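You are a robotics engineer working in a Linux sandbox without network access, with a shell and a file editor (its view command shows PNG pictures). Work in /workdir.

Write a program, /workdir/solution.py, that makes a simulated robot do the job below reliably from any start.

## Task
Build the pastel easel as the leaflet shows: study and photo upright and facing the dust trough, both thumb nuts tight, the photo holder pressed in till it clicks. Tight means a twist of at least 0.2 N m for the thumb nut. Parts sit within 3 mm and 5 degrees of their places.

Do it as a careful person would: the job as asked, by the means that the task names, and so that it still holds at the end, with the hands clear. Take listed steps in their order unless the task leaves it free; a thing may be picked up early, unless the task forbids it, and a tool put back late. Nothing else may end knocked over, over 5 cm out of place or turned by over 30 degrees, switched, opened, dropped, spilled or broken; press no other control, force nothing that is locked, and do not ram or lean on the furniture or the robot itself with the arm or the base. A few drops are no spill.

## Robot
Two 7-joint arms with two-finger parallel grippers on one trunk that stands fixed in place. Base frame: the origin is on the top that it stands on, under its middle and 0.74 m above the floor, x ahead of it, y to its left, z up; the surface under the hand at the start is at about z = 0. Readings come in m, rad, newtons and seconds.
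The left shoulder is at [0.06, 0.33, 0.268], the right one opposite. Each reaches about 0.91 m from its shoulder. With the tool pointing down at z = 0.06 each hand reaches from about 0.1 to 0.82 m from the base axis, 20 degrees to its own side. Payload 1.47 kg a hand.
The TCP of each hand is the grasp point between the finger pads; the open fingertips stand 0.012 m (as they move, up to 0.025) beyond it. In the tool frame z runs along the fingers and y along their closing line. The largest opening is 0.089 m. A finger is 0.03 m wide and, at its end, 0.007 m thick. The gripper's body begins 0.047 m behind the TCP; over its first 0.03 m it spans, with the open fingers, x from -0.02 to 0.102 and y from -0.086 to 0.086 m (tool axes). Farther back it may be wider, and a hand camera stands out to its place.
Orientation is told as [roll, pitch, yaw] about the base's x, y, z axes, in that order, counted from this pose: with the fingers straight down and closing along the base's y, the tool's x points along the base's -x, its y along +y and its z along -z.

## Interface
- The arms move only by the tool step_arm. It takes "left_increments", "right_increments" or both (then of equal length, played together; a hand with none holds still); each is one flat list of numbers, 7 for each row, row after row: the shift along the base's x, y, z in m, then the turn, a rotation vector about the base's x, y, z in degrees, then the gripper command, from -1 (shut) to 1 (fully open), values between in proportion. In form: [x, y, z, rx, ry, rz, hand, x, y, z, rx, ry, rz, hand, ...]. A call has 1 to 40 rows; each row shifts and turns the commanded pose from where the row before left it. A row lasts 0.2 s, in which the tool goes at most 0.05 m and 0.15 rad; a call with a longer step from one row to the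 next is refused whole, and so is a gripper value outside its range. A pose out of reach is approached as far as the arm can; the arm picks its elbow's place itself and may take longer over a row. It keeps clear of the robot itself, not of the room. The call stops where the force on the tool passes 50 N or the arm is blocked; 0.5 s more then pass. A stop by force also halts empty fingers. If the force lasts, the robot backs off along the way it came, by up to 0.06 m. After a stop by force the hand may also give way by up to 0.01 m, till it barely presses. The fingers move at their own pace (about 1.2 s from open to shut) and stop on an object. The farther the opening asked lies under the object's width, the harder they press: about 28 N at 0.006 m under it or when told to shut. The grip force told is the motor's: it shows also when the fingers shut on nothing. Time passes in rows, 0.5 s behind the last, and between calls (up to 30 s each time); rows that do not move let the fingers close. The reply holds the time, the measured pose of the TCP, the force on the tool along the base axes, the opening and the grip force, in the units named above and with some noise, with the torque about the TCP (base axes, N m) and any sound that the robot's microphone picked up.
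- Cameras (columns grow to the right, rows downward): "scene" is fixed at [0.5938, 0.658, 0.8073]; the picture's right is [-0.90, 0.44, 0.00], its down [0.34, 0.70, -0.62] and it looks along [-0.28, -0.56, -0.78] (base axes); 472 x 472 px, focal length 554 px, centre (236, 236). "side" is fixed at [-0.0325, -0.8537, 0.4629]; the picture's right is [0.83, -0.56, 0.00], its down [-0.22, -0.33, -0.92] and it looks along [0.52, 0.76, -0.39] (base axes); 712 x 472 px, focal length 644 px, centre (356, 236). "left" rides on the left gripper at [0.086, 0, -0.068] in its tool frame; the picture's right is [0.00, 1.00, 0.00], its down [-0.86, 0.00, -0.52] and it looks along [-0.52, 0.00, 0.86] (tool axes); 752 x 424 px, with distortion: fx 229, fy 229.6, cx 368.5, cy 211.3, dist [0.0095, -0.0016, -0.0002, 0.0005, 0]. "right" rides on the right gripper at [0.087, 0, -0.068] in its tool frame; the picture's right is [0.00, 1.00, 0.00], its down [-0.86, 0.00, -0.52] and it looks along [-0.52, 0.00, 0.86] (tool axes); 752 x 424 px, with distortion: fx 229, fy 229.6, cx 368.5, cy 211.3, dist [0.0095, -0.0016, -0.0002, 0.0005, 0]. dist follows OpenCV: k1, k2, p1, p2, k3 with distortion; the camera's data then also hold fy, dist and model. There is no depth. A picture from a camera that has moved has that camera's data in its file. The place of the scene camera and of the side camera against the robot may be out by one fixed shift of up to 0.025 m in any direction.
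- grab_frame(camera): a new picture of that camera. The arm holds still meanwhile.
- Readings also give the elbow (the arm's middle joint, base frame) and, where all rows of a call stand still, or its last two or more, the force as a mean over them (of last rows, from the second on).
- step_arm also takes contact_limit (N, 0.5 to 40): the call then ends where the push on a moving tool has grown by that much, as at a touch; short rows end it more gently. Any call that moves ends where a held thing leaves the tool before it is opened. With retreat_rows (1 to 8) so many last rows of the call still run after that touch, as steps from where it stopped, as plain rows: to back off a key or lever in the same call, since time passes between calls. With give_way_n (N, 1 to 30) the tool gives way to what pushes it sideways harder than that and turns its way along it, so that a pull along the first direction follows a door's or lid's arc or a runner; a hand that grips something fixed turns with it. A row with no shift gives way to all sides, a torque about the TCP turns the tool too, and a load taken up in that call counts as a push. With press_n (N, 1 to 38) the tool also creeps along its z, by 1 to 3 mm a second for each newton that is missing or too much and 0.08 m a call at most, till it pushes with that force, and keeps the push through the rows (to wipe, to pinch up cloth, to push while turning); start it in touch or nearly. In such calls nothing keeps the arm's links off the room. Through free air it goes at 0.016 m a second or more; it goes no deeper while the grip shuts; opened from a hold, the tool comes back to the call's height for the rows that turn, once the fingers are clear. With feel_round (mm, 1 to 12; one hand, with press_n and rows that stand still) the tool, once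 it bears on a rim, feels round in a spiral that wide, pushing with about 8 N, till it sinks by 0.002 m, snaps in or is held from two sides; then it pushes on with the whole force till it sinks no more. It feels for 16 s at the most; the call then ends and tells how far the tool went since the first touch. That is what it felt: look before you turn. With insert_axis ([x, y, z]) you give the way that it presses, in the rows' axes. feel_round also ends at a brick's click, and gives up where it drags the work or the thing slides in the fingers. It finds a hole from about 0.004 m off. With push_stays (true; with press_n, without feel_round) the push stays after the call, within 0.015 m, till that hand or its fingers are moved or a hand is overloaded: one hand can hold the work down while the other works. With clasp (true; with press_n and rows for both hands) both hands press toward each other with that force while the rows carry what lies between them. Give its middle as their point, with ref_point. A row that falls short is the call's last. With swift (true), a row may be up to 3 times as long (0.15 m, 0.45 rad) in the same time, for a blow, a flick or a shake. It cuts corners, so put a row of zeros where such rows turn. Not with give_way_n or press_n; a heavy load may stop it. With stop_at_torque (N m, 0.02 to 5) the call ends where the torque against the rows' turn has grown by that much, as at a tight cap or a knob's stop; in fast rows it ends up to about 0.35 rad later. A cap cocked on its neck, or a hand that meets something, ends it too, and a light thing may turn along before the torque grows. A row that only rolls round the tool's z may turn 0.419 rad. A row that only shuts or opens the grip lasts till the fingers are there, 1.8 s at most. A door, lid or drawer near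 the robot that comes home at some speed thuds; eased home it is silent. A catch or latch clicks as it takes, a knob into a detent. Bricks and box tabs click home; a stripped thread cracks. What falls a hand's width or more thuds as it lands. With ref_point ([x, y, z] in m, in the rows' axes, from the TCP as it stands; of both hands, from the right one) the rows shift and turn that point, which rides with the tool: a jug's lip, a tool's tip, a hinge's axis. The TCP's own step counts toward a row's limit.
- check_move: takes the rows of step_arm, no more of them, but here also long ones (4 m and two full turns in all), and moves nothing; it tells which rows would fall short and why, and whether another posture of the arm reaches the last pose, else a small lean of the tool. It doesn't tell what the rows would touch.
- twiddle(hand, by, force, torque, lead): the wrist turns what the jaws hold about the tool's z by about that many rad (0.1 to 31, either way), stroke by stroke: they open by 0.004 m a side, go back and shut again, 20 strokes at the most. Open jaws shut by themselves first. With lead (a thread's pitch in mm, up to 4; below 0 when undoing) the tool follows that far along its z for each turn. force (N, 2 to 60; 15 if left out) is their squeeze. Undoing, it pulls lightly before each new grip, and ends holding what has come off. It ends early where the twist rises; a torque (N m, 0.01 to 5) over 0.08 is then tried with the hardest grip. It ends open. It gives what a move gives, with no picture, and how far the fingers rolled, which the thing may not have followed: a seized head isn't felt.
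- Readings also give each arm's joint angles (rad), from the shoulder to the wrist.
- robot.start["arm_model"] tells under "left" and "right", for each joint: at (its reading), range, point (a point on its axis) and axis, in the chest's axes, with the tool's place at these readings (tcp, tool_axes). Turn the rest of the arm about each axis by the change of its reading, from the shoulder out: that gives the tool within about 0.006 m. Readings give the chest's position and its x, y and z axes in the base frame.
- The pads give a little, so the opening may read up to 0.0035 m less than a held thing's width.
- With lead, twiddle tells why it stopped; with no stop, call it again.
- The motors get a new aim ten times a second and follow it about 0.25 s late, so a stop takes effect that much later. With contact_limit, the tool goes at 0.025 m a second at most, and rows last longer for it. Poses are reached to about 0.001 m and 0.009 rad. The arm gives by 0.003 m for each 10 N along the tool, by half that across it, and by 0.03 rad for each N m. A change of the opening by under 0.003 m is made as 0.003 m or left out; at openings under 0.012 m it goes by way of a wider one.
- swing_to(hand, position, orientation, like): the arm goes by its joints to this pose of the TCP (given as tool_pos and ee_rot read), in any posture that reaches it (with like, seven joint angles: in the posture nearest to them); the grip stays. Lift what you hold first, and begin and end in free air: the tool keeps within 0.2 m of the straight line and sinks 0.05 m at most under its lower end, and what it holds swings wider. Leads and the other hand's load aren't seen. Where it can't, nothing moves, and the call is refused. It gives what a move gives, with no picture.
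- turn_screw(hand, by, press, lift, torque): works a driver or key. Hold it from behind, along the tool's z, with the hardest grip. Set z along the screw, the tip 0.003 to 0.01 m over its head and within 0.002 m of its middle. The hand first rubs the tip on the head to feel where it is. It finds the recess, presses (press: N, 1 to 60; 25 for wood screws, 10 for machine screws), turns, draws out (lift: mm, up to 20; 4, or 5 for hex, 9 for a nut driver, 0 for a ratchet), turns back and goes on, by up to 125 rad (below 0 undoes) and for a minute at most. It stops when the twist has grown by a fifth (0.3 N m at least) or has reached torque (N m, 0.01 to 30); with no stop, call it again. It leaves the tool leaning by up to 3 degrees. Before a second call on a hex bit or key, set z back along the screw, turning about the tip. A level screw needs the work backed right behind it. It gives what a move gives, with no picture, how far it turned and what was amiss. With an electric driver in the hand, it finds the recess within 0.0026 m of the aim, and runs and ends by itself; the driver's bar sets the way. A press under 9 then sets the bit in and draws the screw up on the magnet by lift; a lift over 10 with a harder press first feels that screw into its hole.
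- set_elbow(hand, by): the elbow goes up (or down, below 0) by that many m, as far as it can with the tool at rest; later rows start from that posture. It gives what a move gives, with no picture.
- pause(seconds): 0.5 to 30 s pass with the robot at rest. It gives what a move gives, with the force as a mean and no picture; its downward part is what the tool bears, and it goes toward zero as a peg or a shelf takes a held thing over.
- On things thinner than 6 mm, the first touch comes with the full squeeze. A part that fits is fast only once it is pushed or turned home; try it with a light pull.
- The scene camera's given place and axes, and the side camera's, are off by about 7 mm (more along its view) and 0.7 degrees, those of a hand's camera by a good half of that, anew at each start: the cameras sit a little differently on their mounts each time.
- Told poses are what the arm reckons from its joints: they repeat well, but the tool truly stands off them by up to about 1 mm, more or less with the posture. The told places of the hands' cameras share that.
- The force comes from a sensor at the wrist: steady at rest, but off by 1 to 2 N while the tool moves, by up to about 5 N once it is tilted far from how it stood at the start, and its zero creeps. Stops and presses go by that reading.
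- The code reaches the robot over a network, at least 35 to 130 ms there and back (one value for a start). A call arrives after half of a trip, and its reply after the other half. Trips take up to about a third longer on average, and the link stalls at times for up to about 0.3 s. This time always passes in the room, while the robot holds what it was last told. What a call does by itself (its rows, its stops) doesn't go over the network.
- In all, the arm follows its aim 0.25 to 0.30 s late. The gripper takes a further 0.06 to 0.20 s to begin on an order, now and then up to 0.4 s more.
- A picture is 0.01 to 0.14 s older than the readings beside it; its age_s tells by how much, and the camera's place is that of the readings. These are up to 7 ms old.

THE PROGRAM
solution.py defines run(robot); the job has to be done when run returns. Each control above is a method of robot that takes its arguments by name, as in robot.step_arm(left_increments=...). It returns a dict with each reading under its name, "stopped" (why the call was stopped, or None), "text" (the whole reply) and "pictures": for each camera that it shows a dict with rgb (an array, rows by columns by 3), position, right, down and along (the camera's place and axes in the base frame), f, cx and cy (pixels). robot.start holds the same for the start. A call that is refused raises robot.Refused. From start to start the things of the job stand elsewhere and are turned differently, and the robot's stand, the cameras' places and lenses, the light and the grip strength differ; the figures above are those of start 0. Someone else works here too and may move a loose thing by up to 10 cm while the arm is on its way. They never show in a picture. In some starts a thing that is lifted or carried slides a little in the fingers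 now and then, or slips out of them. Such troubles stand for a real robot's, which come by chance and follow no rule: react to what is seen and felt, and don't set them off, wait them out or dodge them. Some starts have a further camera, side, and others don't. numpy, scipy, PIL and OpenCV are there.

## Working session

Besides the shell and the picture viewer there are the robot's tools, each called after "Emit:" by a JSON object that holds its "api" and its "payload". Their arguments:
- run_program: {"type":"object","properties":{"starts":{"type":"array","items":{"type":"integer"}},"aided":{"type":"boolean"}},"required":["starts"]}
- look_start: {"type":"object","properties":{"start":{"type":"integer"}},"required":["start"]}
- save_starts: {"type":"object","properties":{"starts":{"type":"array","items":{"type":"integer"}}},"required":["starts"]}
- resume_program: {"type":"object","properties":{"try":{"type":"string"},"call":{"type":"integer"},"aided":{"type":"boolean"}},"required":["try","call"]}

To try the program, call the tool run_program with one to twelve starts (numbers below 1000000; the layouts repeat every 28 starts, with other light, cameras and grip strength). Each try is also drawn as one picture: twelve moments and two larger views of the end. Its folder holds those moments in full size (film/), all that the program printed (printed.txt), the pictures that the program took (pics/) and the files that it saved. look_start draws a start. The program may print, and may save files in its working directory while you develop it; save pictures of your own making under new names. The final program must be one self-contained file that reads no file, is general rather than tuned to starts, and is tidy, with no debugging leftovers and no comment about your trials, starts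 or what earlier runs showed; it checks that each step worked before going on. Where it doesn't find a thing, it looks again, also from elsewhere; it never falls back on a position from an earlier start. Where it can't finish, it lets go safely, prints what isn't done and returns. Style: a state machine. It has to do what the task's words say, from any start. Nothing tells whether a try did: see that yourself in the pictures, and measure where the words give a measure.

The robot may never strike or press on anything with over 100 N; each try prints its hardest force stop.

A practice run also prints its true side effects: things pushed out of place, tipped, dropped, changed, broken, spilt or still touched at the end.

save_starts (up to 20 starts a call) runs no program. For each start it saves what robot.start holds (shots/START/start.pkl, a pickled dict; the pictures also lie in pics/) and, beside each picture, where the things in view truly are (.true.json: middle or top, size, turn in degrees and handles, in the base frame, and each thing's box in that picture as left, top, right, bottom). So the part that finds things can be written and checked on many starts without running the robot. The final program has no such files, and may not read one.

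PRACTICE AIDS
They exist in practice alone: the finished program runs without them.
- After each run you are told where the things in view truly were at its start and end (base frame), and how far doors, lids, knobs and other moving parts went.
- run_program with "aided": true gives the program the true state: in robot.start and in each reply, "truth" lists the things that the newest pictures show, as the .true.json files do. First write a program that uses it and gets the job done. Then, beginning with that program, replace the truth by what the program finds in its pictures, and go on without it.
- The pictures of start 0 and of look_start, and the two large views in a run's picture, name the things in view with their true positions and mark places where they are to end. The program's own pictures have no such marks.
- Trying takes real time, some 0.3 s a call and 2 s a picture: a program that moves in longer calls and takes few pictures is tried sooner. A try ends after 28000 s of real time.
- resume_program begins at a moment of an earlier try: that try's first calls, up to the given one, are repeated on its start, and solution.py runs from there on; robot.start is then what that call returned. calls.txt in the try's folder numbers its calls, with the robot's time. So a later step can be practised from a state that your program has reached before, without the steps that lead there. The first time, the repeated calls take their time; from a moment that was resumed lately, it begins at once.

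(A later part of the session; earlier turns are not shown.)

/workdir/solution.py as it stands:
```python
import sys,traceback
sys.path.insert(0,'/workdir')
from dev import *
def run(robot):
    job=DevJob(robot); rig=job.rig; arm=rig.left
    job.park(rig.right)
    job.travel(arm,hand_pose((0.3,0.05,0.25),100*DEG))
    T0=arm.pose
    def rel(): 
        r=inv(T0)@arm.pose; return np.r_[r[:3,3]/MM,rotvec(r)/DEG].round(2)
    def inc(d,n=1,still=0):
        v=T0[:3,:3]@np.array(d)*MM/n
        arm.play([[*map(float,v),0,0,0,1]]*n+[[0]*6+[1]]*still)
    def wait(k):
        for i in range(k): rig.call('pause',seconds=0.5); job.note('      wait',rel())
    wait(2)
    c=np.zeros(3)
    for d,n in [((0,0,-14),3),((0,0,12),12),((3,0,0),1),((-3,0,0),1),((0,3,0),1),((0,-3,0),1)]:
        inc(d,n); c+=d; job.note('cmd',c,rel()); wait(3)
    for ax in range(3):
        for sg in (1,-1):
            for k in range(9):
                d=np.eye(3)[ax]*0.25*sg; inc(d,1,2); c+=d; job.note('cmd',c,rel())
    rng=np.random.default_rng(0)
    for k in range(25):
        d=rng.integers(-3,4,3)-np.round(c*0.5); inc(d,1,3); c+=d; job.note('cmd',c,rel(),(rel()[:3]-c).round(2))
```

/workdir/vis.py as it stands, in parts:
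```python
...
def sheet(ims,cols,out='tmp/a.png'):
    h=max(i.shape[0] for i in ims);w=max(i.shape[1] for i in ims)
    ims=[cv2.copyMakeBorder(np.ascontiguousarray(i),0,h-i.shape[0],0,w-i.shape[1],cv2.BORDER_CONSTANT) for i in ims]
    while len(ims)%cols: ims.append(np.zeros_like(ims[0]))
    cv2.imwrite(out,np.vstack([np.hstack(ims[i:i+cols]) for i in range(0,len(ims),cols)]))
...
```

```bash
cd /workdir && cat src/f_scene.py src/g_steps.py
```

```text
# ---------------------------------------------------------------- what stands where

SHAPES = {'base': BASE, 'stand': STAND, 'rest': REST, 'post 1': POST, 'post 2': POST, 'ledge': LEDGE, 'study': STUDY,
          'rail': RAIL, 'nut 1': NUT, 'nut 2': NUT, 'holder': HOLDER, 'photo': PHOTO, 'trough': TROUGH,
          'fork 1': FORK, 'fork 2': FORK, 'stick': STICK}
IN_STAND = {'post 1': at(-75, 5, 6), 'post 2': at(-15, 5, 6, 180), 'study': at(0, 74, 6), 'photo': at(58, 26, 14),
            'nut 1': at(30, -65, 26), 'nut 2': at(80, -65, 26), 'fork 1': at(-75, -60, 10), 'fork 2': at(-25, -60, 10)}
TRUNK = Shape([block((-120, 52), 104, (0, 110)), block((-120, 25), 70, (110, 800))], seen=False)
COLUMN = Shape([block(128, 76, (0, 20)), block(76, 128, (0, 20)), block(104, 104, (0, 330))], seen=False)
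FOREARM_RADIUS = 0.055
CELL, CORNER, CELLS = 0.01, np.array([-0.3, -1.0]), (130, 200)


def cells(points):
    """The cells of the table's grid that points lie over."""
    index = np.clip(((points[..., :2] - CORNER) / CELL).astype(int), 0, np.array(CELLS) - 1)
    return index[..., 0], index[..., 1]


def distance_between(a, where_a, b, where_b, most):
    """The distance between two shapes, or most where it is more than that."""
    b_in_a = inv(where_a) @ where_b
    if norm(apply(b_in_a, b.middle) - a.middle) > a.radius + b.radius + most:
        return most
    for shape, points in ((a, apply(b_in_a, b.wire)), (b, apply(inv(b_in_a), a.coarse))):
        points = points[((points > shape.lo - most) & (points < shape.hi + most)).all(1)]
        if len(points):
            most = min(most, shape.distance(points).min())
    return most


class Scene:
    """Where the kit's things are believed to be, and how high other things stand on the table."""

    def __init__(self, rig):
        self.where = {}
        self.clutter = np.zeros(CELLS)
        self.robot = [(TRUNK, np.eye(4))] + [(COLUMN, shift(*arm.chain.shoulder[:2])) for arm in rig.arms]

    def bodies(self, but=()):
        return [Body(SHAPES[name], where) for name, where in self.where.items() if name not in but]

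    def solids(self, but=()):
        return [(body.shape, body.prior) for body in self.bodies(but)] + self.robot

    def crowding(self, shape, poses, but=()):
        """A cost for how close a shape comes to other things at these poses; infinite where it touches."""
        gaps = [min(distance_between(shape, p, *solid, 0.02) for p in poses) for solid in self.solids(but)]
        points = np.concatenate([apply(p, shape.coarse) for p in poses])
        if min(*gaps, points[:, 2].min()) < 0.5 * MM:
            return math.inf
        cost = sum((1 - gap / 0.02) ** 2 for gap in gaps)
        for reach in (1, 3):
            cost += 2.0 * bool((points[:, 2] < maximum_filter(self.clutter, reach)[cells(points)]).any())
        return cost

    def forearm_crowding(self, balls):
        gaps = [shape.distance(apply(inv(where), balls)).min() - FOREARM_RADIUS for shape, where in self.solids()[:-3]]
        if min(gaps, default=1) < 0:
            return math.inf
        over = (balls[:, 2] - maximum_filter(self.clutter, 9)[cells(balls)]).min() - FOREARM_RADIUS
        return sum(max(0, 1 - gap / 0.03) ** 2 for gap in gaps) + 3.0 * (over < 0.01)

    def skyline(self):
        """The height of the highest thing in and round each cell."""
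        heights = self.clutter.copy()
        for shape, where in self.solids():
            points = apply(where, shape.wire)
            np.maximum.at(heights, cells(points), points[:, 2])
        return maximum_filter(np.maximum(heights, BASE_TOP * MM), 5)


@dataclasses.dataclass
class Load:
    """A part in the hand, with its pose in the tool's frame."""
    name: str
    where: np.ndarray


def route(arm, start, joints, goal, skyline, load=None):
    """A way from start to goal that passes over everything, with the joint angles along it; None if there is none."""
    points = hand_shape(89).coarse
    if load:
        points = np.concatenate([points, apply(load.where, SHAPES[load.name].coarse)])
    for arc in arm.chain.arcs(start, goal):
        swept = np.array([apply(p, points) for p in arc])
        needed = np.array([p[2, 3] for p in arc]) + (skyline[cells(swept)] + 0.02 - swept[..., 2]).max(1)
        needed = maximum_filter(needed, 3)
        needed = np.minimum(np.maximum.accumulate(needed), np.maximum.accumulate(needed[::-1])[::-1])
        way = [shift(z=max(0, z - p[2, 3])) @ p for p, z in zip(arc, needed)] + [goal]
        postures = arm.chain.follow(joints, way) if needed.max() < 0.55 else None
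        if postures:
            return way, postures
    return None


# ---------------------------------------------------------------- the leaflet's steps

@dataclasses.dataclass
class Grip:
    """A way to hold a part: the tool's pose in the part's frame, and the openings to hold and to come and go with."""
    tool: np.ndarray
    width: float
    opening: float
    cost: float = 0.0
    back: float = 0.0
    slant: np.ndarray = dataclasses.field(default_factory=lambda: np.eye(4))


def pinch(tip, width, yaws, room=7, cost=0.0):
    """Grips from above with the fingertips at tip; lengths in mm, yaws in degrees."""
    return [Grip(at(*tip, yaw) @ DOWN @ shift(z=-fingertip(width * MM)), width * MM, (width + 2 * room) * MM, cost)
            for yaw in yaws]


def holder_grips():
    """Leaning grips across the holder's width, to take it lying and to set it in upright."""
    grips = []
    for yaw, (lean, y, z, cost) in itertools.product((0, 180), ((45, 5.0, 22.0, 0.0), (60, 1.8, 23.5, 0.3), (90, -6.0, 29.0, 1.0))):
        tip = at(0, 0, 0, yaw) @ at(0, y, z, 90) @ turn(Y, lean * DEG)
        grips.append(Grip(tip @ DOWN @ shift(z=-fingertip(32 * MM)), 32 * MM, 46 * MM, cost, back=0.04))
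    return grips


def trough_grips():
    """Grips on the trough's front wall; it is set down slanting, so that the hand leans away from the frame."""
    grips = []
    for side, x, lean in itertools.product((0, 180), (0, -25, 25), (9, 13)):
        for grip in pinch((x, -15.4, 8), 1.2, (0, 180), room=6, cost=abs(x) / 50 + (lean - 9) / 8):
            slant = at(0, -16, 0) @ turn(X, lean * DEG) @ at(0, 16, 0)
            grips.append(dataclasses.replace(grip, tool=at(0, 0, 0, side) @ grip.tool, back=0.22,
                                             slant=at(0, 0, 0, side) @ slant @ at(0, 0, 0, side)))
    return grips


def bridge(where, kind, point):
    """The upright frame midway between a point (mm) of two like parts, facing as the base does."""
    a, b = (apply(where[f'{kind} {k}'], np.array(point) * MM) for k in (1, 2))
    along = (b - a) * np.sign((b - a) @ where['base'][:3, 0])
    return shift(*(a + b) / 2) @ turn(Z, math.atan2(along[1], along[0]))


def either_way(seat):
    return [seat, seat @ at(0, 0, 0, 180)]


def post_seats(where):
    return [where['base'] @ at(s * POST_X, FRAME_Y, POST_FOOT, 90 + 90 * s) for s in (-1, 1)]


def ledge_seats(where):
    return either_way(bridge(where, 'post', (9.5, 0, 169)) @ at(0, 0, BASE_TOP - POST_TOP))


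def study_seats(where):
    return [bridge(where, 'post', (9.5, 0, 169)) @ at(0, 0, BASE_TOP + 28 - POST_TOP)]


def rail_seats(where):
    return either_way(bridge(where, 'post', (0, 0, 196)) @ at(0, 0, POST_TOP - STUD_TOP))


def nut_seats(where):
    return [level(where[post] @ at(0, 0, 196)) @ at(0, 0, RAIL_TOP - STUD_TOP, yaw)
            for post in ('post 1', 'post 2') for yaw in range(0, 360, 45)]


def holder_seats(where):
    return either_way(level(where['rail']) @ at(0, 0, 3))


def photo_seats(where):
    slot = level(where['holder'] @ at(0, 0, 18))
    return [max(either_way(slot), key=lambda seat: seat[:3, 0] @ where['base'][:3, 0])]


def trough_seats(where):
    return either_way(where['base'] @ at(0, TROUGH_Y, 25))


def fork_seats(where):
    return [seat for s in (-1, 1) for seat in either_way(where['base'] @ at(s * FORK_X, FORK_Y, 14))]


def stick_seats(where):
    return either_way(bridge(where, 'fork', (0, 0, 67)))


@dataclasses.dataclass
class Step:
    """One part to put in: its seats, the things that make them, its grips, and how deep it goes in (mm)."""
    part: str
    seats: object
    mates: tuple
    grips: list
    depth: float


POSTS, FORKS = ('post 1', 'post 2'), ('fork 1', 'fork 2')
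STEPS = [
    *(Step(post, post_seats, (), pinch((0, 0, 131), 28, (0, 180)) + pinch((0, 0, 131), 26, (90, 270), 5, 1), 20)
      for post in POSTS),
    Step('ledge', ledge_seats, POSTS, pinch((24.5, 0, 7), 22, (0,), 6) + pinch((-24.5, 0, 7), 22, (180,), 6), 149),
    Step('study', study_seats, POSTS, pinch((-28, 0, 92), 5, (0,)) + pinch((28, 0, 92), 5, (180,)), 121),
    Step('rail', rail_seats, POSTS, pinch((-22, 0, 2.5), 28, (0,), 6) + pinch((22, 0, 2.5), 28, (180,), 6), 27),
    *(Step(nut, nut_seats, POSTS, pinch((0, 0, 3.5), 26, range(0, 360, 45), 5), 13) for nut in ('nut 1', 'nut 2')),
    Step('holder', holder_seats, ('rail',), holder_grips(), 11),
    Step('photo', photo_seats, ('rail', 'holder'), pinch((0, 0, 36), 2, (0, 180)), 15),
    Step('trough', trough_seats, (), trough_grips(), 5),
    *(Step(fork, fork_seats, (), pinch((0, 0, 42), 16, (90, 270), 6) + pinch((0, 0, 42), 26, (0, 180), 6), 16)
      for fork in FORKS),
    Step('stick', stick_seats, FORKS, pinch((0, 0, -8), 12, (0, 180)), 11),
]
```

```bash
cd /workdir && cat src/h_job.py dev.py dv.py vis.py lg; cat runs/012_start10/solution.py
```

```text
# ---------------------------------------------------------------- the job

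HOVER = 0.012


def raised(where, height):
    return shift(z=height) @ where


def straight(a, b, step=0.025):
    count = 1 + int(apart(a, b)[0] / step)
    return [between(a, b, k / count) for k in range(count + 1)]


@dataclasses.dataclass
class Plan:
    arm: Arm
    grip: Grip
    seat: int


class Job:
    def __init__(self, robot):
        self.rig = Rig(robot)
        self.scene = Scene(self.rig)
        self.where = self.scene.where
        self.active = None
        self.built = []

    def note(self, *a):
        pass

    def show(self, *a, **k):
        pass

    # ---- getting about

    def travel(self, arm, goal):
        """Takes a hand to a pose, over everything; the other hand makes room first."""
        if self.active not in (None, arm):
            self.park(self.active)
        self.active = arm
        found = route(arm, arm.pose, arm.joints, goal, self.scene.skyline(), arm.load)
        if not found or not arm.can_follow(found[0]):
            raise Setback('no way to the pose')
        stopped = arm.move(*found[0], still=2)
        if stopped:
            raise Setback(stopped)

    def park(self, arm):
        self.active = None
        self.travel(arm, hand_pose((0.25, 0.62 * arm.sign, 0.36), arm.sign * 200 * DEG))
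        self.active = None

    # ---- planning

    def way_in(self, step, grip, seat):
        """The tool's poses from free air down into a seat."""
        place = seat @ grip.slant @ grip.tool
        hover = raised(place, step.depth * MM + HOVER)
        return straight(hover @ shift(z=-grip.back), hover)[:-1] + straight(hover, place)

    def plan(self, step):
        """Chooses the hand, the grip and the seat with the most room round them."""
        scene, name = self.scene, step.part
        twins = [w for other, w in self.where.items() if other != name and SHAPES[other] is SHAPES[name]]
        seats = [(k, seat) for k, seat in enumerate(step.seats(self.where))
                 if all(apart(seat, twin)[0] > 0.02 for twin in twins)]
        options = []
        for grip in step.grips:
            hand, pick = hand_shape(round(grip.opening / MM)), self.where[name] @ grip.tool
            if pick[2, 2] > -0.5:
                continue
            cost = grip.cost + scene.crowding(hand, straight(raised(pick, 0.2), pick), [name])
            for k, seat in seats if cost < math.inf else ():
                way = self.way_in(step, grip, seat)
                total = cost + scene.crowding(hand, way, [name])
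                options += [(total + 2 * max(0, -arm.sign * pick[1, 3] + 0.02) / 0.1, arm, grip, k, pick, way)
                            for arm in self.rig.arms if total < math.inf]
        best, skyline = (math.inf, None), scene.skyline()
        for cost, arm, grip, k, pick, way in sorted(options, key=lambda option: option[0]):
            if cost < best[0] - 0.2:
                cost += self.strain(arm, skyline, pick, way, Load(name, inv(grip.tool)))
                best = min(best, (cost, Plan(arm, grip, k)), key=lambda option: option[0])
        if best[1] is None:
            raise Setback(f'no way to hold the {name}')
        self.note('plan', name, round(best[0], 2), best[1].arm.side, [g is best[1].grip for g in step.grips].index(True), best[1].seat, len(options))
        return best[1]

    def strain(self, arm, skyline, pick, way, load):
        """A cost for the postures of an arm that picks a part up and takes it along a way in."""
        fetch = route(arm, arm.pose, arm.joints, pick, skyline)
        carry = fetch and route(arm, pick, fetch[1][-1], way[0], skyline, load)
        enter = carry and arm.chain.follow(carry[1][-1], way)
        if not enter:
            return math.inf
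        cost = (len(fetch[0]) + len(carry[0])) / 200
        for joints in (fetch[1][-1], carry[1][-1], enter[-1]):
            cost += 3 * max(0, 1 - arm.chain.leeway(joints) / 0.5) + self.scene.forearm_crowding(arm.chain.forearm(joints))
        return cost

    # ---- looking

    def calibrate(self, arm):
        """Finds how the hand's camera sits, from three looks at the base."""
        base, views = self.where['base'], []
        for angle in (60, 180, 300):
            self.travel(arm, hand_pose((*base[:2, 3], 0.235), arm.chain.polar(base)[0] + arm.sign * angle * DEG))
            views.append(arm.look())
        body = loose(BASE, base, (8, 8, 0.3, 0.05, 0.05, 2))
        fit([body], views, self.scene.bodies(['base']), (14, 14, 12, 10, 8, 6, 5, 4, 3, 2, 2, 2), calibrate=True)
        self.show('cal', [body], views)
        self.where['base'] = body.pose

    def refine(self, bodies, views, arm=None, reaches=(4, 3, 3, 2, 2, 2)):
        """Fits named bodies, and what the arm holds, to pictures."""
        if arm:
            bodies[arm.load.name] = Body(SHAPES[arm.load.name], arm.load.where, Freedom((1.5, 0.3, 1.5, 0.4, 1.5, 0.4)), held=True)
        fit(list(bodies.values()), views, self.scene.bodies(bodies), reaches)
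        self.show(' '.join(bodies), list(bodies.values()), views)
        for name, body in bodies.items():
            if body.held:
                arm.load.where = body.pose
            else:
                self.where[name] = body.pose
        return bodies

    def easel(self, play):
        """The base and the parts on it as bodies that move as one, each with so much of its play."""
        whole = Freedom((2, 2, 1, 0.15, 0.15, 1), self.where['base'])
        bodies = {'base': Body(BASE, self.where['base'], whole)}
        for name in self.built:
            where = self.where[name]
            spread = (0.4, 0.4, 0.2, 0.6, 0.6, 2) if name in POSTS else (1, 1, 0.5, 0.5, 0.5, 0.7)
            bodies[name] = Body(SHAPES[name], where, Freedom(np.array(spread) * play, where), whole)
        return bodies

    def inspect(self, arm):
        frame = self.where['base'] @ at(0, FRAME_Y, 320)
        poses = [frame @ at(0, 0, 0, yaw) @ DOWN for yaw in (90, 270)]
        arm.grip = 1.0
        skyline = self.scene.skyline()
        ways = [route(arm, arm.pose, arm.joints, p, skyline) for p in poses]
        self.travel(arm, min((w for w in ways if w), key=lambda w: len(w[0]))[0][-1])
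        self.refine(self.easel(1.0), [arm.look()], reaches=(5, 4, 3, 3, 2, 2))

    # ---- handling

    def take(self, step, plan):
        arm, grip, name = plan.arm, plan.grip, step.part
        shape = SHAPES[name]
        top = apply(self.where[name], shape.coarse)[:, 2].max()
        pick = self.where[name] @ grip.tool
        low = max(0.05, top + 0.035 - pick[2, 3])
        arm.grip = 1.0
        self.travel(arm, raised(pick, low + 0.07))
        views = [arm.look()]
        arm.move(raised(pick, low), still=2)
        views.append(arm.look())
        self.refine({name: loose(shape, self.where[name], (3, 3, 0.7, 1.5, 1.5, 3))}, views, reaches=(7, 5, 4, 3, 2, 2))
        pick = self.where[name] @ grip.tool
        arm.set_gap(grip.opening)
        arm.move(raised(pick, low - 0.008), still=0)
        self.note('down', arm.move(pick, pace=0.005, contact_limit=6), arm.force)
        arm.set_gap(0)
        self.note('shut', arm.gap, arm.force, arm.read('grip_force'))
        held = inv(arm.pose) @ self.where.pop(name)
        ideal = inv(grip.tool)
        middle = apply(inv(held), Z * fingertip(grip.width) / 2)
        slip = apply(held, middle) - apply(ideal, middle)
        arm.load = Load(name, shift(slip[0], 0, slip[2]) @ ideal)
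        self.note('lift', arm.move(raised(arm.pose, 0.03), pace=0.01), arm.gap, arm.force)

    def align(self, step, plan):
        arm = plan.arm
        self.travel(arm, self.way_in(step, plan.grip, step.seats(self.where)[plan.seat])[0])
        for height in (0.03, 0.008):
            seat = step.seats(self.where)[plan.seat] @ plan.grip.slant
            arm.move(raised(seat, step.depth * MM + height) @ inv(arm.load.where), pace=0.02, still=2)
            self.refine(self.easel(0.25), [arm.look()], arm, reaches=(5, 4, 3, 3, 2, 2))

    def insert(self, step, plan):
        arm = plan.arm
        seat = step.seats(self.where)[plan.seat] @ plan.grip.slant
        goal = seat @ inv(arm.load.where)
        arm.move(raised(goal, step.depth * MM + 0.003), pace=0.01, still=1)
        self.miss('aim', step, plan)
        start = arm.pose
        for depth, pace in ((8, 0.001), (step.depth, 0.004), (step.depth + 5, 0.001)):
            stopped = arm.move(raised(start, -depth * MM), pace=pace, contact_limit=5, still=0)
            self.miss(stopped, step, plan)
            if stopped:
                break

    def miss(self, text, step, plan):
        arm = plan.arm
        seat = step.seats(self.where)[plan.seat] @ plan.grip.slant
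        rel = inv(seat) @ arm.pose @ arm.load.where
        self.note(text, np.round(rel[:3, 3] / MM, 2), np.round(rotvec(rel) / DEG, 2), arm.force, arm.read('ft_torque'), arm.gap)

    def release(self, step, plan):
        arm = plan.arm
        seat = step.seats(self.where)[plan.seat]
        arm.set_gap(plan.grip.opening)
        arm.load = None
        self.where[step.part] = seat
        way = self.way_in(step, plan.grip, seat)
        self.note('up', arm.move(raised(arm.pose, 0.01), way[0], pace=0.02, still=0))
        self.built.append(step.part)
        self.inspect(arm)
"""dev helpers: truth -> poses, logging"""
import sys,os,time,pickle
sys.path.insert(0,'/workdir')
from easel import *
import easel
from dv import draw,fmt,fo,sheet
TN={'easel base':'base','grooved post':'post','hand rest fork':'fork','mounted sunset study':'study','ledge rail':'ledge','top rail':'rail','small photo card':'photo','dust trough':'trough','red hand rest stick':'stick','thumb nut':'nut','photo holder':'holder','grey batten rest':'rest','grey parts stand':'stand'}
def truth_where(truth):
    out={}
    for t in truth:
        n=TN.get(t['name'])
        if n is None: continue
        if n in('post','fork','nut'): n+=' 2' if n+' 1' in out else ' 1'
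        sh=SHAPES[n];c=np.array(t['centre'])
        T=shift(*c)@turn(Z,t['yaw']*DEG)
        if n=='holder' and t['tilt']>60: out[n]=T;continue
        if n in('stand','rest'): T[2,3]=0;out[n]=T
        else: out[n]=T@shift(*-sh.middle)
    if 'stand' in out:
        for n,T in IN_STAND.items(): out[n]=out['stand']@T
    return out

np.set_printoptions(precision=3,suppress=True,linewidth=160)
class DevJob(Job):
    n=0
    def note(self,*a):
        with open('log.txt','a') as f: print(f"[{self.rig.reading['time_s']:.0f}]",*a,file=f)
    def show(self,tag,bodies,views):
        self.n+=1
        self.note(f'  fit {self.n}',tag,*[f'\n      sup {b.support:.2f} n {b.count:3.0f} off {fo(b.freedoms[0].offset)} sd {fo(b.freedoms[0].doubt)}' for b in bodies])
        os.makedirs('fits',exist_ok=True)
        sheet([draw(v,bodies,s=2) for v in views],1,f'fits/{self.n:03d}.jpg')
        pickle.dump((tag,[(b.prior,b.pose,b.held) for b in bodies],dict(self.where),[(v.rgb.astype(np.uint8),v.told,v.focal,v.centre,v.dist,v.mount.offset,v.tool,v.gap) for v in views]),open(f'fits/{self.n:03d}.pkl','wb'))
    def save(self,name,**extra):
        self.note('SAVE',name,'time',self.rig.reading['time_s'])
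        d=dict(built=self.built,where=self.where,active=self.active and self.active.side,clutter=self.scene.clutter,arms={a.side:(a.chain,a.mount,a.grip,a.load) for a in self.rig.arms},**extra)
        pickle.dump(d,open(name+'.pkl','wb'))
    def restore(self,f):
        d=pickle.load(open(f,'rb'))
        self.where.update(d['where']);self.built=d['built'];self.active=d['active'] and getattr(self.rig,d['active']);self.scene.clutter=d['clutter']
        for a in self.rig.arms: a.chain,a.mount,a.grip,a.load=d['arms'][a.side]
        return d
from easel import *
from vis import load,gam,up,sheet,rect
from devlib import rpy2R
NOM=shift(0.0867,0,-0.068)@turn(Y,-31.13*DEG)@turn(Z,90*DEG)
def mkview(f,mounts,hand=None):
    d=load(f);pic=d['pic'];rd=d['read']
    if 'left_tool_pos' not in rd:
        v=View(pic,mounts[hand]);v.tool=v.told@inv(NOM);v.fingers=finger_shape(89);return v
    hand=hand or d['hand'] or min(('left','right'),key=lambda h:norm(np.array(rd[h+'_tool_pos'])-pic['position']))
    return View(pic,mounts[hand],pose(rpy2R(rd[hand+'_ee_rot']),rd[hand+'_tool_pos']),rd[hand+'_finger_gap'])
def draw(view,bodies,others=(),s=2,crop=None,g=0.7):
    im=gam(up(view.rgb[:,:,::-1].astype(np.uint8),s),g)
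    alluv=[]
    for b in bodies:
        p,n,dk=visible_edges(b,view,list(bodies)+list(others))
        if len(p)<3: continue
        uv=view.project(apply(b.world(view),p));alluv.append(uv)
        m,c=find_edges(view,uv,n,dk,2)
        for (u,v),mm,cc in zip(uv,m,c):
            col=(0,255,0) if abs(mm)<0.6 and cc>0.4 else (0,255,255) if cc>0.4 and abs(mm)<1.2 else (0,0,255)
            cv2.circle(im,(int(round(((u+.5)*s-.5)*16)),int(round(((v+.5)*s-.5)*16))),16,col,-1,cv2.LINE_AA,4)
    if crop and alluv:
        a=np.concatenate(alluv);lo=np.maximum((a.min(0)-crop)*s,0).astype(int);hi=((a.max(0)+crop)*s).astype(int)
        im=im[lo[1]:hi[1],lo[0]:hi[0]]
    return im[::-1,::-1]
def fmt(T): return f"{np.round(T[:3,3]*1000,1)} {np.round(Rotation.from_matrix(T[:3,:3]).as_euler('xyz',degrees=True),2)}"
def fo(o): return np.round(o/([MM]*3+[DEG]*3),2)
def tune(make,params,body,views,others=(),rounds=3):
    """least squares on shape params"""
    params=dict(params)
    for it in range(rounds):
        body.shape=make(**params); 
        if body.spread is not None: fit([body],views,others,reaches=(3,2,2))
        A=[];b=[];W=[]
        for v in views:
            where=body.world(v);eye=apply(inv(where),v.camera[:3,3])
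            p,n,dk=visible_edges(body,v,others)
            if len(p)<3: continue
            o0=body.shape.outline(eye)[:,0]
            idx=np.array([np.abs(o0-x).sum(1).argmin() for x in p])
            uv=v.project(apply(where,p));m,c=find_edges(v,uv,n,dk,3 if it==0 else 2)
            cols=[]
            for k in params:
                for e in (1e-3,-1e-3):
                    o1=make(**{**params,k:params[k]+e}).outline(eye)[:,0] if (k,e,id(v)) else None
                    if len(o1)==len(o0): break
                cols.append(((v.project(apply(where,o1[idx]))-uv)*n).sum(1)/e if len(o1)==len(o0) else np.zeros(len(p)))
            A.append(np.array(cols).T);b.append(m);W.append(c/(1+(m/0.8)**2))
        A=np.concatenate(A);b=np.concatenate(b);W=np.concatenate(W)
        H=A.T@(A*W[:,None])+np.eye(len(params))*0.1
        d=np.linalg.solve(H,A.T@(W*b))
        for k,x in zip(params,d): params[k]+=x
    body.shape=make(**params)
    return {k:round(float(x),2) for k,x in params.items()}
def loadfit(f):
    tag,bs,where,vs=load(f); views=[]
    for rgb,told,focal,centre,dist,off,tool,gap in vs:
        m=Freedom((5,5,5,.6,.6,.6));m.offset=off
        v=View(dict(rgb=rgb,right=told[:3,0],down=told[:3,1],along=told[:3,2],position=told[:3,3],f=focal[0],fy=focal[1],cx=centre[0],cy=centre[1],dist=dist),m,tool,gap)
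        views.append(v)
    return tag,bs,where,views
def zoom(view,point,half,s=6,g=0.6):
    u,v=view.project(np.array(point)).round().astype(int)
    im=cv2.copyMakeBorder(view.rgb[:,:,::-1].astype(np.uint8),300,300,300,300,cv2.BORDER_CONSTANT)
    return gam(up(im[v+300-half:v+300+half,u+300-half:u+300+half],s),g)[::-1,::-1]
import cv2,numpy as np,pickle
def load(f): return pickle.load(open(f,'rb'))
def proj(pic,P):
    P=np.asarray(P,float)
    Rm=np.array([pic['right'],pic['down'],pic['along']])
    Q=(P-pic['position'])@Rm.T
    x=Q[...,0]/Q[...,2];y=Q[...,1]/Q[...,2]
    if 'dist' in pic:
        k1,k2,p1,p2,k3=pic['dist'];r2=x*x+y*y
        s=1+k1*r2+k2*r2*r2+k3*r2**3
        x,y=x*s+2*p1*x*y+p2*(r2+2*x*x),y*s+p1*(r2+2*y*y)+2*p2*x*y
    return np.stack([pic['cx']+pic['f']*x,pic['cy']+pic.get('fy',pic['f'])*y],-1)
def rect(pic,o,u,v,w,h,res):
    """o centre, u right, v down"""
    a=(np.arange(int(w/res))+.5)*res-w/2;b=(np.arange(int(h/res))+.5)*res-h/2
    P=np.array(o)+a[None,:,None]*np.array(u)+b[:,None,None]*np.array(v)
    uv=proj(pic,P).astype(np.float32)
    return cv2.remap(pic['rgb'],uv[...,0],uv[...,1],cv2.INTER_CUBIC)[:,:,::-1]
def gam(im,g=0.7): return (255*(im/255.)**g).astype(np.uint8)
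def sheet(ims,cols,out='tmp/a.png'):
    h=max(i.shape[0] for i in ims);w=max(i.shape[1] for i in ims)
    ims=[cv2.copyMakeBorder(np.ascontiguousarray(i),0,h-i.shape[0],0,w-i.shape[1],cv2.BORDER_CONSTANT) for i in ims]
    while len(ims)%cols: ims.append(np.zeros_like(ims[0]))
    cv2.imwrite(out,np.vstack([np.hstack(ims[i:i+cols]) for i in range(0,len(ims),cols)]))
def up(im,s): return cv2.resize(np.ascontiguousarray(im),None,fx=s,fy=s,interpolation=cv2.INTER_CUBIC)
#!/bin/bash
# lg RUN START [from-pattern] 
sed -n "/${3:-.}/,\$p" runs/$1_start$2/log.txt | sed 's/the force on the tool changed by as much as was asked; the commanded pose now lies on the row.s line, as far along as the tool got/TOUCH/' | grep -v '^left_\|^right_\|^chest\|^time_s\|down None\|up None' | cut -c1-220
import sys,traceback
sys.path.insert(0,'/workdir')
from dev import *
def lattice(arm,goal):
    here=arm.pose; rel=inv(here)@goal
    r=np.round(rotvec(rel)/TURN_STEP)*TURN_STEP
    return here@twist(np.r_[np.round(rel[:3,3]/STEP)*STEP,r])
def probe(job,step,plan,dx,dy):
    arm=plan.arm
    seat=step.seats(job.where)[plan.seat]
    goal=raised(seat@at(dx,dy,0),step.depth*MM+0.003)@inv(arm.load.where)
    arm.move(lattice(arm,goal),pace=0.01,still=1)
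    job.miss(f'aim {dx} {dy}',step,plan)
    start=arm.pose
    st=arm.move(start@shift(z=0.012),pace=0.001,contact_limit=2,still=0)
    job.miss('   '+('TOUCH' if st else 'free'),step,plan)
    arm.move(arm.pose@shift(z=-round(apart(arm.pose,start)[0],3)-0.002),pace=0.005,still=1)
def run(robot):
    job=DevJob(robot); rig=job.rig
    job.where.update(truth_where(robot.start['truth']))
    job.where['holder']=job.where['holder']@turn(X,90*DEG)@shift(*-HOLDER.middle)
    job.active=rig.left
    job.calibrate(rig.right)
    job.calibrate(rig.left)
    for i,step in enumerate(STEPS[:5]):
        job.save(f'state{i}'); job.note('=== step',i,step.part)
        plan=job.plan(step); arm=plan.arm
        job.take(step,plan); job.align(step,plan); job.save(f'aligned{i}',plan=(arm.side,plan.grip,plan.seat))
        if i>=2:
            for dx,dy in ((0,0),(0,1),(0,-1),(1,0),(-1,0),(0,2),(0,-2),(2,0),(-2,0),(0,3),(3,0)): probe(job,step,plan,dx,dy)
            job.align(step,plan)
        job.insert(step,plan)
        job.release(step,plan)
    job.save('state5')
```

View /workdir/start0/pics/000_scene.png

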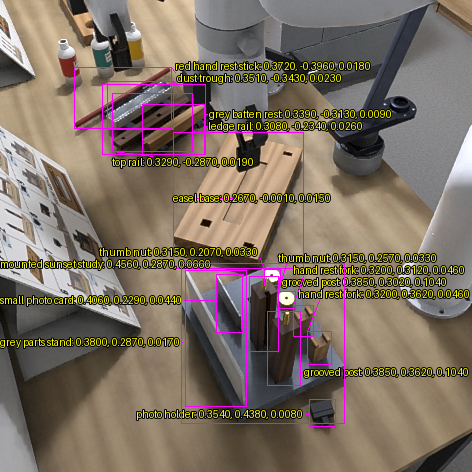

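```bash
cd /workdir && ls runs/011_start18 runs/011_start18/film | head -60; cat runs/011_start18/solution.py; ./lg 011 18 | tail -80; tail -5 runs/011_start18/calls.txt; ls shots/0 shots/0/pics; cat shots/0/pics/*scene.true.json | head -c 3000
```

```text
runs/011_start18:
aligned0.pkl
aligned1.pkl
aligned2.pkl
aligned3.pkl
aligned4.pkl
aligned5.pkl
aligned6.pkl
calls.txt
film
film.png
fits
log.txt
pics
printed.txt
solution.py
state0.pkl
state1.pkl
state2.pkl
state3.pkl
state4.pkl
state5.pkl
state6.pkl
state7.pkl

runs/011_start18/film:
00_0s.png
01_20s.png
02_45s.png
03_67s.png
04_86s.png
05_117s.png
06_140s.png
07_187s.png
08_225s.png
09_266s.png
10_450s.png
11_608s.png
import sys,traceback
sys.path.insert(0,'/workdir')
from dev import *
def run(robot):
    job=DevJob(robot); rig=job.rig
    job.where.update(truth_where(robot.start['truth']))
    job.where['holder']=job.where['holder']@turn(X,90*DEG)@shift(*-HOLDER.middle)
    job.active=rig.left
    job.calibrate(rig.right)
    job.calibrate(rig.left)
    for i,step in enumerate(STEPS[:7]):
        job.save(f'state{i}'); job.note('=== step',i,step.part)
        plan=job.plan(step); arm=plan.arm
        job.take(step,plan); job.align(step,plan); job.save(f'aligned{i}',plan=(arm.side,plan.grip,plan.seat)); job.insert(step,plan)
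        if step.part.startswith('nut'):
            for k in range(4):
                r=rig.call('twiddle',hand=arm.side,by=31,force=15,torque=0.3,lead=1.0)
                job.note(r['stopped'],r['text']); job.miss('tw',step,plan)
                if r['stopped']: break
        job.release(step,plan)
    job.save('state7')
[227]   fit 20 base post 1 post 2 rail 
      sup 0.82 n 97.0 off [-0.15  0.11  0.06  0.   -0.    0.  ] sd [0.19 0.23 0.45 0.05 0.05 0.1 ] 
      sup 0.00 n 0.0 off [0. 0. 0. 0. 0. 0.] sd [1.  1.  0.5 0.3 0.3 1.5] 
      sup 0.00 n 0.0 off [0. 0. 0. 0. 0. 0.] sd [1.  1.  0.5 0.3 0.3 1.5] 
      sup 0.86 n 64.0 off [-0.45  0.11  0.86 -0.03  0.15 -0.05] sd [0.18 0.11 0.2  0.38 0.35 0.06]
[228]   fit 21 base post 1 post 2 rail 
      sup 0.81 n 101.0 off [ 0.08 -0.15  0.02  0.   -0.   -0.01] sd [0.19 0.22 0.39 0.05 0.05 0.09] 
      sup 0.00 n 0.0 off [0. 0. 0. 0. 0. 0.] sd [1.  1.  0.5 0.3 0.3 1.5] 
      sup 0.00 n 0.0 off [0. 0. 0. 0. 0. 0.] sd [1.  1.  0.5 0.3 0.3 1.5] 
      sup 0.85 n 65.0 off [ 0.24 -0.24 -0.05  0.14  0.3  -0.  ] sd [0.21 0.12 0.21 0.38 0.36 0.06]
[230] aim [ 0.14 -0.   29.41] [-0.11  0.13  0.06] [ 0.  -0.7 -1. ] [ 0.11 -0.01  0.01] 0.0281
[232] None [ 0.54  0.04 21.91] [-0.11  0.13  0.06] [ 0.  -0.4 -0.9] [0.07 0.   0.01] 0.0281
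[234] None [ 0.25 -0.09  2.01] [-0.11  0.13  0.06] [ 0.1 -0.3 -1.1] [0.04 0.01 0.01] 0.0281
[236] stopped in row 5 (left hand): TOUCH [ 1.25 -0.18  1.21] [-0.06 -0.04  0.06] [0.4 0.  0.5] [-0.08  0.02  0.02] 0.0281
[239]   fit 22 rail 
      sup 0.75 n 100.0 off [-0.22  0.15  0.74 -0.02  0.    0.02] sd [0.21 0.14 0.47 0.95 0.28 0.08]
[239] === step 5 nut 1
[239] plan nut 1 3.97 left 0 10 180
[250]   fit 23 nut 1 
      sup 0.82 n 102.0 off [ 0.59 -0.49 -0.32 -0.04 -0.77 -0.06] sd [0.45 0.31 0.58 1.13 0.98 3.  ]
[257] shut 0.0267 [ 0.  -0.4 -0.2] 27.7
[259] lift None 0.0267 [ 0.  -0.4 -1.1]
[265]   fit 24 base post 1 post 2 nut 1 
      sup 0.89 n 166.0 off [-0.31  0.04  0.57 -0.   -0.01  0.11] sd [0.14 0.1  0.27 0.05 0.05 0.07] 
      sup 0.84 n 60.0 off [-0.03 -0.86  0.08  0.08 -0.01  0.11] sd [0.7  0.27 0.41 0.15 0.27 0.5 ] 
      sup 0.81 n 60.0 off [-0.42  0.12 -0.21  0.12 -0.07 -0.45] sd [0.25 0.52 0.47 0.26 0.15 1.12] 
      sup 0.86 n 46.0 off [-1.07  0.46  0.4  -0.16  1.28  0.  ] sd [0.49 0.15 0.62 0.36 0.8  0.4 ]
[267]   fit 25 base post 1 post 2 nut 1 
      sup 0.88 n 156.0 off [-0.25  0.19  0.07  0.   -0.    0.01] sd [0.13 0.09 0.24 0.05 0.05 0.07] 
      sup 0.86 n 60.0 off [-0.   -0.19 -0.02  0.05  0.02  0.  ] sd [0.74 0.29 0.39 0.14 0.27 0.45] 
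      sup 0.84 n 48.0 off [-0.27  0.88 -0.   -0.04  0.03 -0.17] sd [0.26 0.61 0.5  0.29 0.15 1.16] 
      sup 0.88 n 46.0 off [ 0.02  0.2  -0.1  -0.    0.77 -0.01] sd [0.48 0.15 0.61 0.36 0.77 0.4 ]
[269] aim [-0.33 -0.27 16.15] [-0.35 -0.07 -0.23] [ 0.3 -0.2 -1. ] [0.05 0.03 0.02] 0.0267
[271] None [-0.44  0.01  8.35] [-0.35 -0.13 -0.23] [-0.2 -0.3 -0.9] [ 0.06 -0.01  0.01] 0.0267
[272] stopped in row 2 (left hand): TOUCH [0.03 0.68 6.85] [-0.35 -0.01 -0.23] [ 0.1 -0.3 -0.5] [ 0.02 -0.03  0.02] 0.0267
[338] None time_s: 338.1
fingers rolled: 19.548
strokes: 7
[338] tw [-1.06 -1.62  2.65] [ -4.68   2.1  139.75] [ 0.  -0.6 -0.9] [ 0.11 -0.01  0.  ] 0.0403
[401] None time_s: 401.2
fingers rolled: 15.708
strokes: 6
[401] tw [-1.97  0.9  -0.35] [ -4.74   2.36 139.63] [-0.1 -0.6 -0.8] [ 0.1  -0.03  0.  ] 0.0403
[427] the twist at the wrist rose to the torque asked for time_s: 426.6
fingers rolled: 2.426
strokes: 3
stopped: the twist at the wrist rose to the torque asked for
[427] tw [-2.1   0.92 -0.33] [   4.49   -2.26 -161.82] [ 0.  -0.9 -0.8] [ 0.13 -0.02  0.  ] 0.0399
[434]   fit 26 nut 1 
      sup 0.85 n 53.0 off [-0.09 -0.63  0.28 -0.04 -0.21 -0.  ] sd [0.41 0.15 0.75 0.93 0.88 2.  ]
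[434] === step 6 nut 2
[434] plan nut 2 4.6 left 3 5 128
[443]   fit 27 nut 2 
      sup 0.70 n 104.0 off [-0.44 -0.42  0.    0.41  0.47 -0.04] sd [0.4  0.39 0.59 1.21 1.23 2.99]
[450] shut 0.0261 [ 0.2 -1.  -0.6] 27.9
[451] lift None 0.0261 [ 0.1 -0.8 -1.2]
[460]   fit 28 base post 1 post 2 nut 2 
      sup 0.64 n 160.0 off [ 0.68  0.38 -0.46  0.    0.   -0.09] sd [0.17 0.23 0.47 0.05 0.05 0.12] 
      sup 0.82 n 54.0 off [ 0.67  0.05 -0.03  0.04  0.05  0.12] sd [0.52 0.23 0.48 0.15 0.26 1.25] 
      sup 0.00 n 0.0 off [0. 0. 0. 0. 0. 0.] sd [1.  1.  0.5 0.3 0.3 1.5] 
      sup 0.88 n 46.0 off [-1.68  0.29  0.25 -0.09 -0.22 -0.  ] sd [0.48 0.15 0.6  0.36 0.76 0.4 ]
[462]   fit 29 base post 1 post 2 nut 2 
      sup 0.66 n 156.0 off [-0.04 -0.12 -0.16  0.    0.01 -0.05] sd [0.16 0.24 0.45 0.05 0.05 0.13] 
      sup 0.91 n 44.0 off [ 0.44  0.13 -0.   -0.05  0.04  0.06] sd [0.58 0.24 0.5  0.15 0.29 1.27] 
      sup 0.00 n 0.0 off [0. 0. 0. 0. 0. 0.] sd [1.  1.  0.5 0.3 0.3 1.5] 
      sup 0.88 n 46.0 off [-0.13  0.24  0.49 -0.07 -0.1  -0.01] sd [0.48 0.15 0.63 0.36 0.77 0.4 ]
[463] aim [ 0.12 -0.21 15.72] [-0.37 -0.14 -0.2 ] [-0.3 -1.1 -1.1] [ 0.16 -0.06  0.02] 0.0261
[466] None [-0.08 -0.3   7.02] [-0.37 -0.14 -0.2 ] [ 0.1 -1.  -2.6] [ 0.1  -0.02  0.01] 0.0261
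[467] stopped in row 2 (left hand): TOUCH [-0.14  0.17  7.01] [-0.53 -0.14 -0.15] [ 0.6 -0.7 -0.6] [ 0.14 -0.02  0.01] 0.0261
[532] None time_s: 532.2
fingers rolled: 21.118
strokes: 7
[532] tw [-2.32 -1.39  2.66] [-0.33  0.79 49.42] [ 0.  -0.6 -0.7] [ 0.1  -0.02  0.02] 0.0393
[604] the twist at the wrist rose to the torque asked for time_s: 603.6
fingers rolled: 16.057
strokes: 7
stopped: the twist at the wrist rose to the torque asked for
[604] tw [-3.48 -1.95  1.07] [ 0.12  1.01 43.8 ] [ 0.1 -0.5 -0.8] [0.09 0.   0.01] 0.0393
[608]   fit 30 nut 2 
      sup 0.89 n 51.0 off [-1.29 -0.27  0.52  0.35  0.12  0.  ] sd [0.31 0.31 0.76 0.9  0.89 2.  ]
182 532.2 s twiddle
183 603.6 s twiddle
184 605.0 s step_arm
185 608.0 s step_arm
186 608.2 s grab_frame
shots/0:
pics
start.pkl

shots/0/pics:
000_left.json
000_left.png
000_left.true.json
000_right.json
000_right.png
000_right.true.json
000_scene.json
000_scene.png
000_scene.true.json
000_side.json
000_side.png
000_side.true.json
{"time_s": 0.0, "things": [{"name": "easel base", "centre": [0.267, -0.001, 0.015], "size": [0.3, 0.16, 0.03], "yaw": -135.0, "tilt": 0, "foot_top_z": [0.0, 0.03], "box": [173, 132, 303, 268]}, {"name": "grooved post", "centre": [0.385, 0.362, 0.104], "size": [0.026, 0.028, 0.196], "yaw": -90.0, "tilt": 0, "foot_top_z": [0.006, 0.202], "box": [267, 311, 300, 385]}, {"name": "hand rest fork", "centre": [0.32, 0.362, 0.046], "size": [0.016, 0.026, 0.072], "yaw": -90.0, "tilt": 0, "foot_top_z": [0.01, 0.082], "box": [307, 331, 331, 364]}, {"name": "grooved post", "centre": [0.385, 0.302, 0.104], "size": [0.026, 0.028, 0.196], "yaw": 90.0, "tilt": 0, "foot_top_z": [0.006, 0.202], "box": [249, 276, 278, 351]}, {"name": "hand rest fork", "centre": [0.32, 0.312, 0.046], "size": [0.016, 0.026, 0.072], "yaw":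 -90.0, "tilt": 0, "foot_top_z": [0.01, 0.082], "box": [293, 305, 313, 336]}, {"name": "mounted sunset study", "centre": [0.456, 0.287, 0.066], "size": [0.19, 0.005, 0.12], "yaw": -90.0, "tilt": 2, "foot_top_z": [0.006, 0.126], "box": [185, 270, 246, 406]}, {"name": "ledge rail", "centre": [0.308, -0.234, 0.026], "size": [0.19, 0.022, 0.028], "yaw": 22.0, "tilt": 0, "foot_top_z": [0.012, 0.04], "box": [142, 104, 204, 154]}, {"name": "top rail", "centre": [0.329, -0.287, 0.019], "size": [0.244, 0.028, 0.014], "yaw": 22.0, "tilt": 0, "foot_top_z": [0.012, 0.026], "box": [112, 93, 192, 151]}, {"name": "small photo card", "centre": [0.406, 0.229, 0.044], "size": [0.087, 0.002, 0.06], "yaw": -90.0, "tilt": 1, "foot_top_z": [0.014, 0.074], "box": [216, 274, 242, 332]}, {"name": "dust trough", "centre": [0.351, -0.343, 0.023], "size": [0.17, 0.032, 0.022], "yaw": 22.0, "tilt": 0, "foot_top_z": [0.012, 0.034], "box": [107, 81, 173, 129]}, {"name": "red hand rest stick", "centre": [0.372, -0.396, 0.018], "size": [0.28, 0.012, 0.012], "yaw": 22.0, "tilt": 13, "foot_top_z": [0.011, 0.025], "box": [74, 67, 171, 128]}, {"name": "thumb nut", "centre": [0.315, 0.257, 0.033], "size": [0.027, 0.027, 0.014], "yaw": -90.0, "tilt": 0, "foot_top_z": [0.026, 0.04], "box": [278, 291, 295, 308]}, {"name": "thumb nut", "centre": [0.315, 0.207, 0.033], "size": [0.027, 0.027, 0.014], "yaw": -90.0, "tilt": 0, "foot_top_z": [0.026, 0.04], "box": [264, 269, 280, 285]}, {"name": "photo holder", "centre": [0.354, 0.438, 0.008], "size": [0.032, 0.016, 0.033], "yaw": -12.0, "tilt": 90, "foot_top_z": [0.0, 0.016], "box": [309, 399, 335, 426]}, {"name": "grey batten rest", "centre": [0.339, -0.313, 0.009], "size": [0.21, 0.128, 0.018], "yaw": -68.0, "tilt": 0, "foot_top_z": [0.0, 0.018], "box": [102, 84, 205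, 154]}, {"name": "grey parts stand", "centre": [0.38, 0.287, 0.017], "size": [0.214, 0.18, 0.034], "yaw": -90.0, "tilt": 0, "foot_top_z": [0.0, 0.034], "box": [181, 263, 344, 423]}]}
```

```bash
cd /workdir && ls tmp pics | head -50; ls runs/002_start1/pics | head -40; ls runs/004_start12 runs/005_start10
```

```text
pics:

tmp:
a.png
b.png
sceneA.png
sceneB.png
sideA.png
v1.py
v2.py
v3.py
v4.py
000_left.json
000_left.png
000_right.json
000_right.png
000_scene.json
000_scene.png
000_side.json
000_side.png
runs/004_start12:
calls.txt
film
film.png
leaf0.pkl
leaf0.png
leaf1.pkl
leaf1.png
leaf2.pkl
leaf2.png
leaf3.pkl
leaf3.png
leaf4.pkl
leaf4.png
leaf5.pkl
leaf5.png
leaf6.pkl
leaf6.png
leaf7.pkl
leaf7.png
leaf8.pkl
leaf8.png
pics
printed.txt
solution.py

runs/005_start10:
calls.txt
film
film.png
leaf0.pkl
leaf0.png
leaf1.pkl
leaf1.png
leaf10.pkl
leaf10.png
leaf11.pkl
leaf11.png
leaf2.pkl
leaf2.png
leaf3.pkl
leaf3.png
leaf4.pkl
leaf4.png
leaf5.pkl
leaf5.png
leaf6.pkl
leaf6.png
leaf7.pkl
leaf7.png
leaf8.pkl
leaf8.png
leaf9.pkl
leaf9.png
pics
printed.txt
solution.py
```

View /workdir/runs/011_start18/film.png

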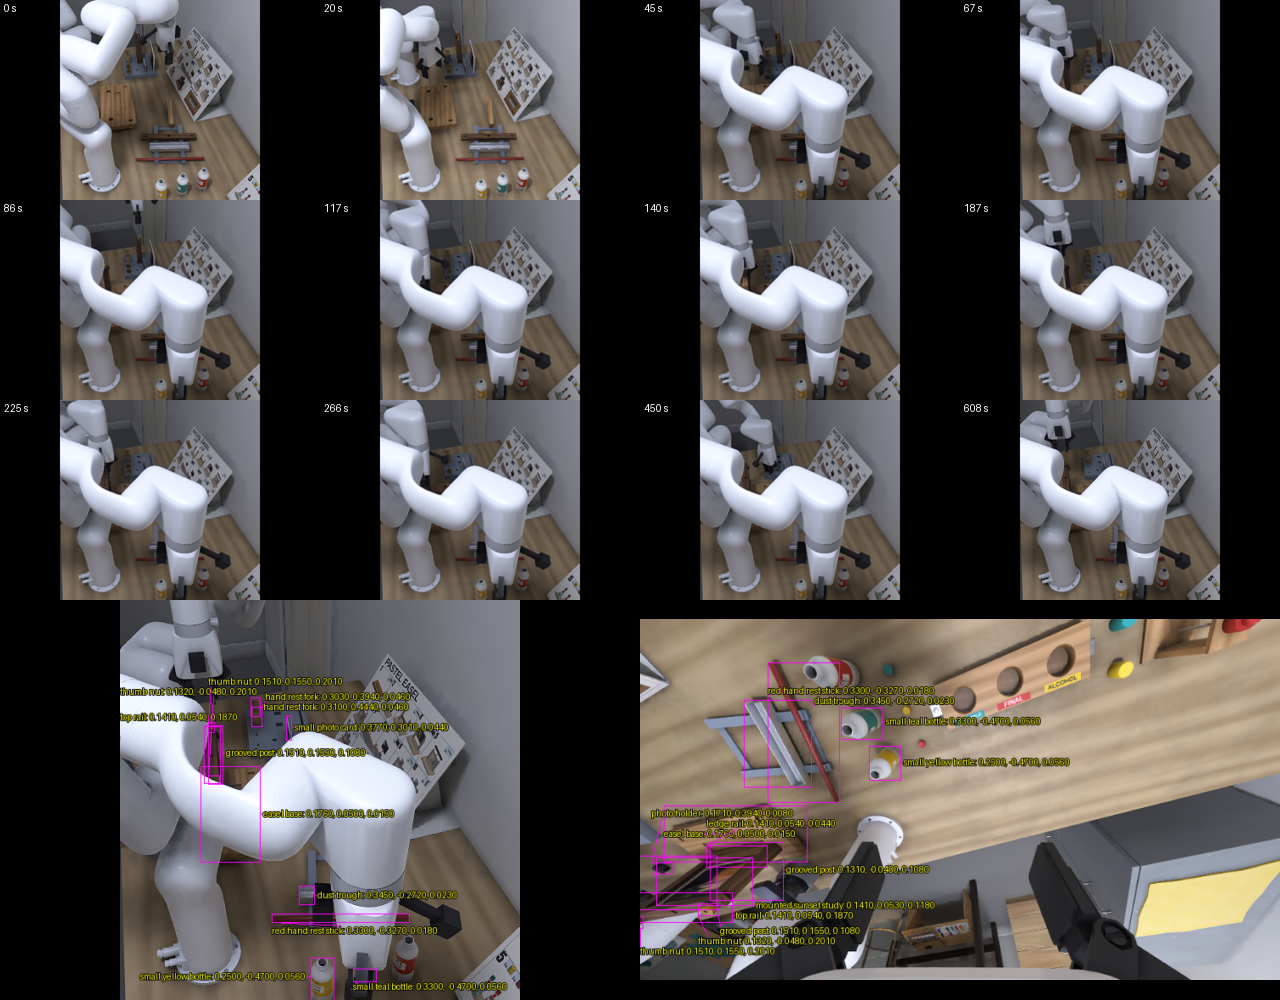

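```bash
cd /workdir && python3 -c "
from vis import *
ims=[cv2.resize(cv2.imread(f'runs/005_start10/leaf{i}.png'),None,fx=0.6,fy=0.6) for i in range(12)]
print(ims[0].shape)
sheet(ims,3)"
```

```text
(254, 451, 3)
```

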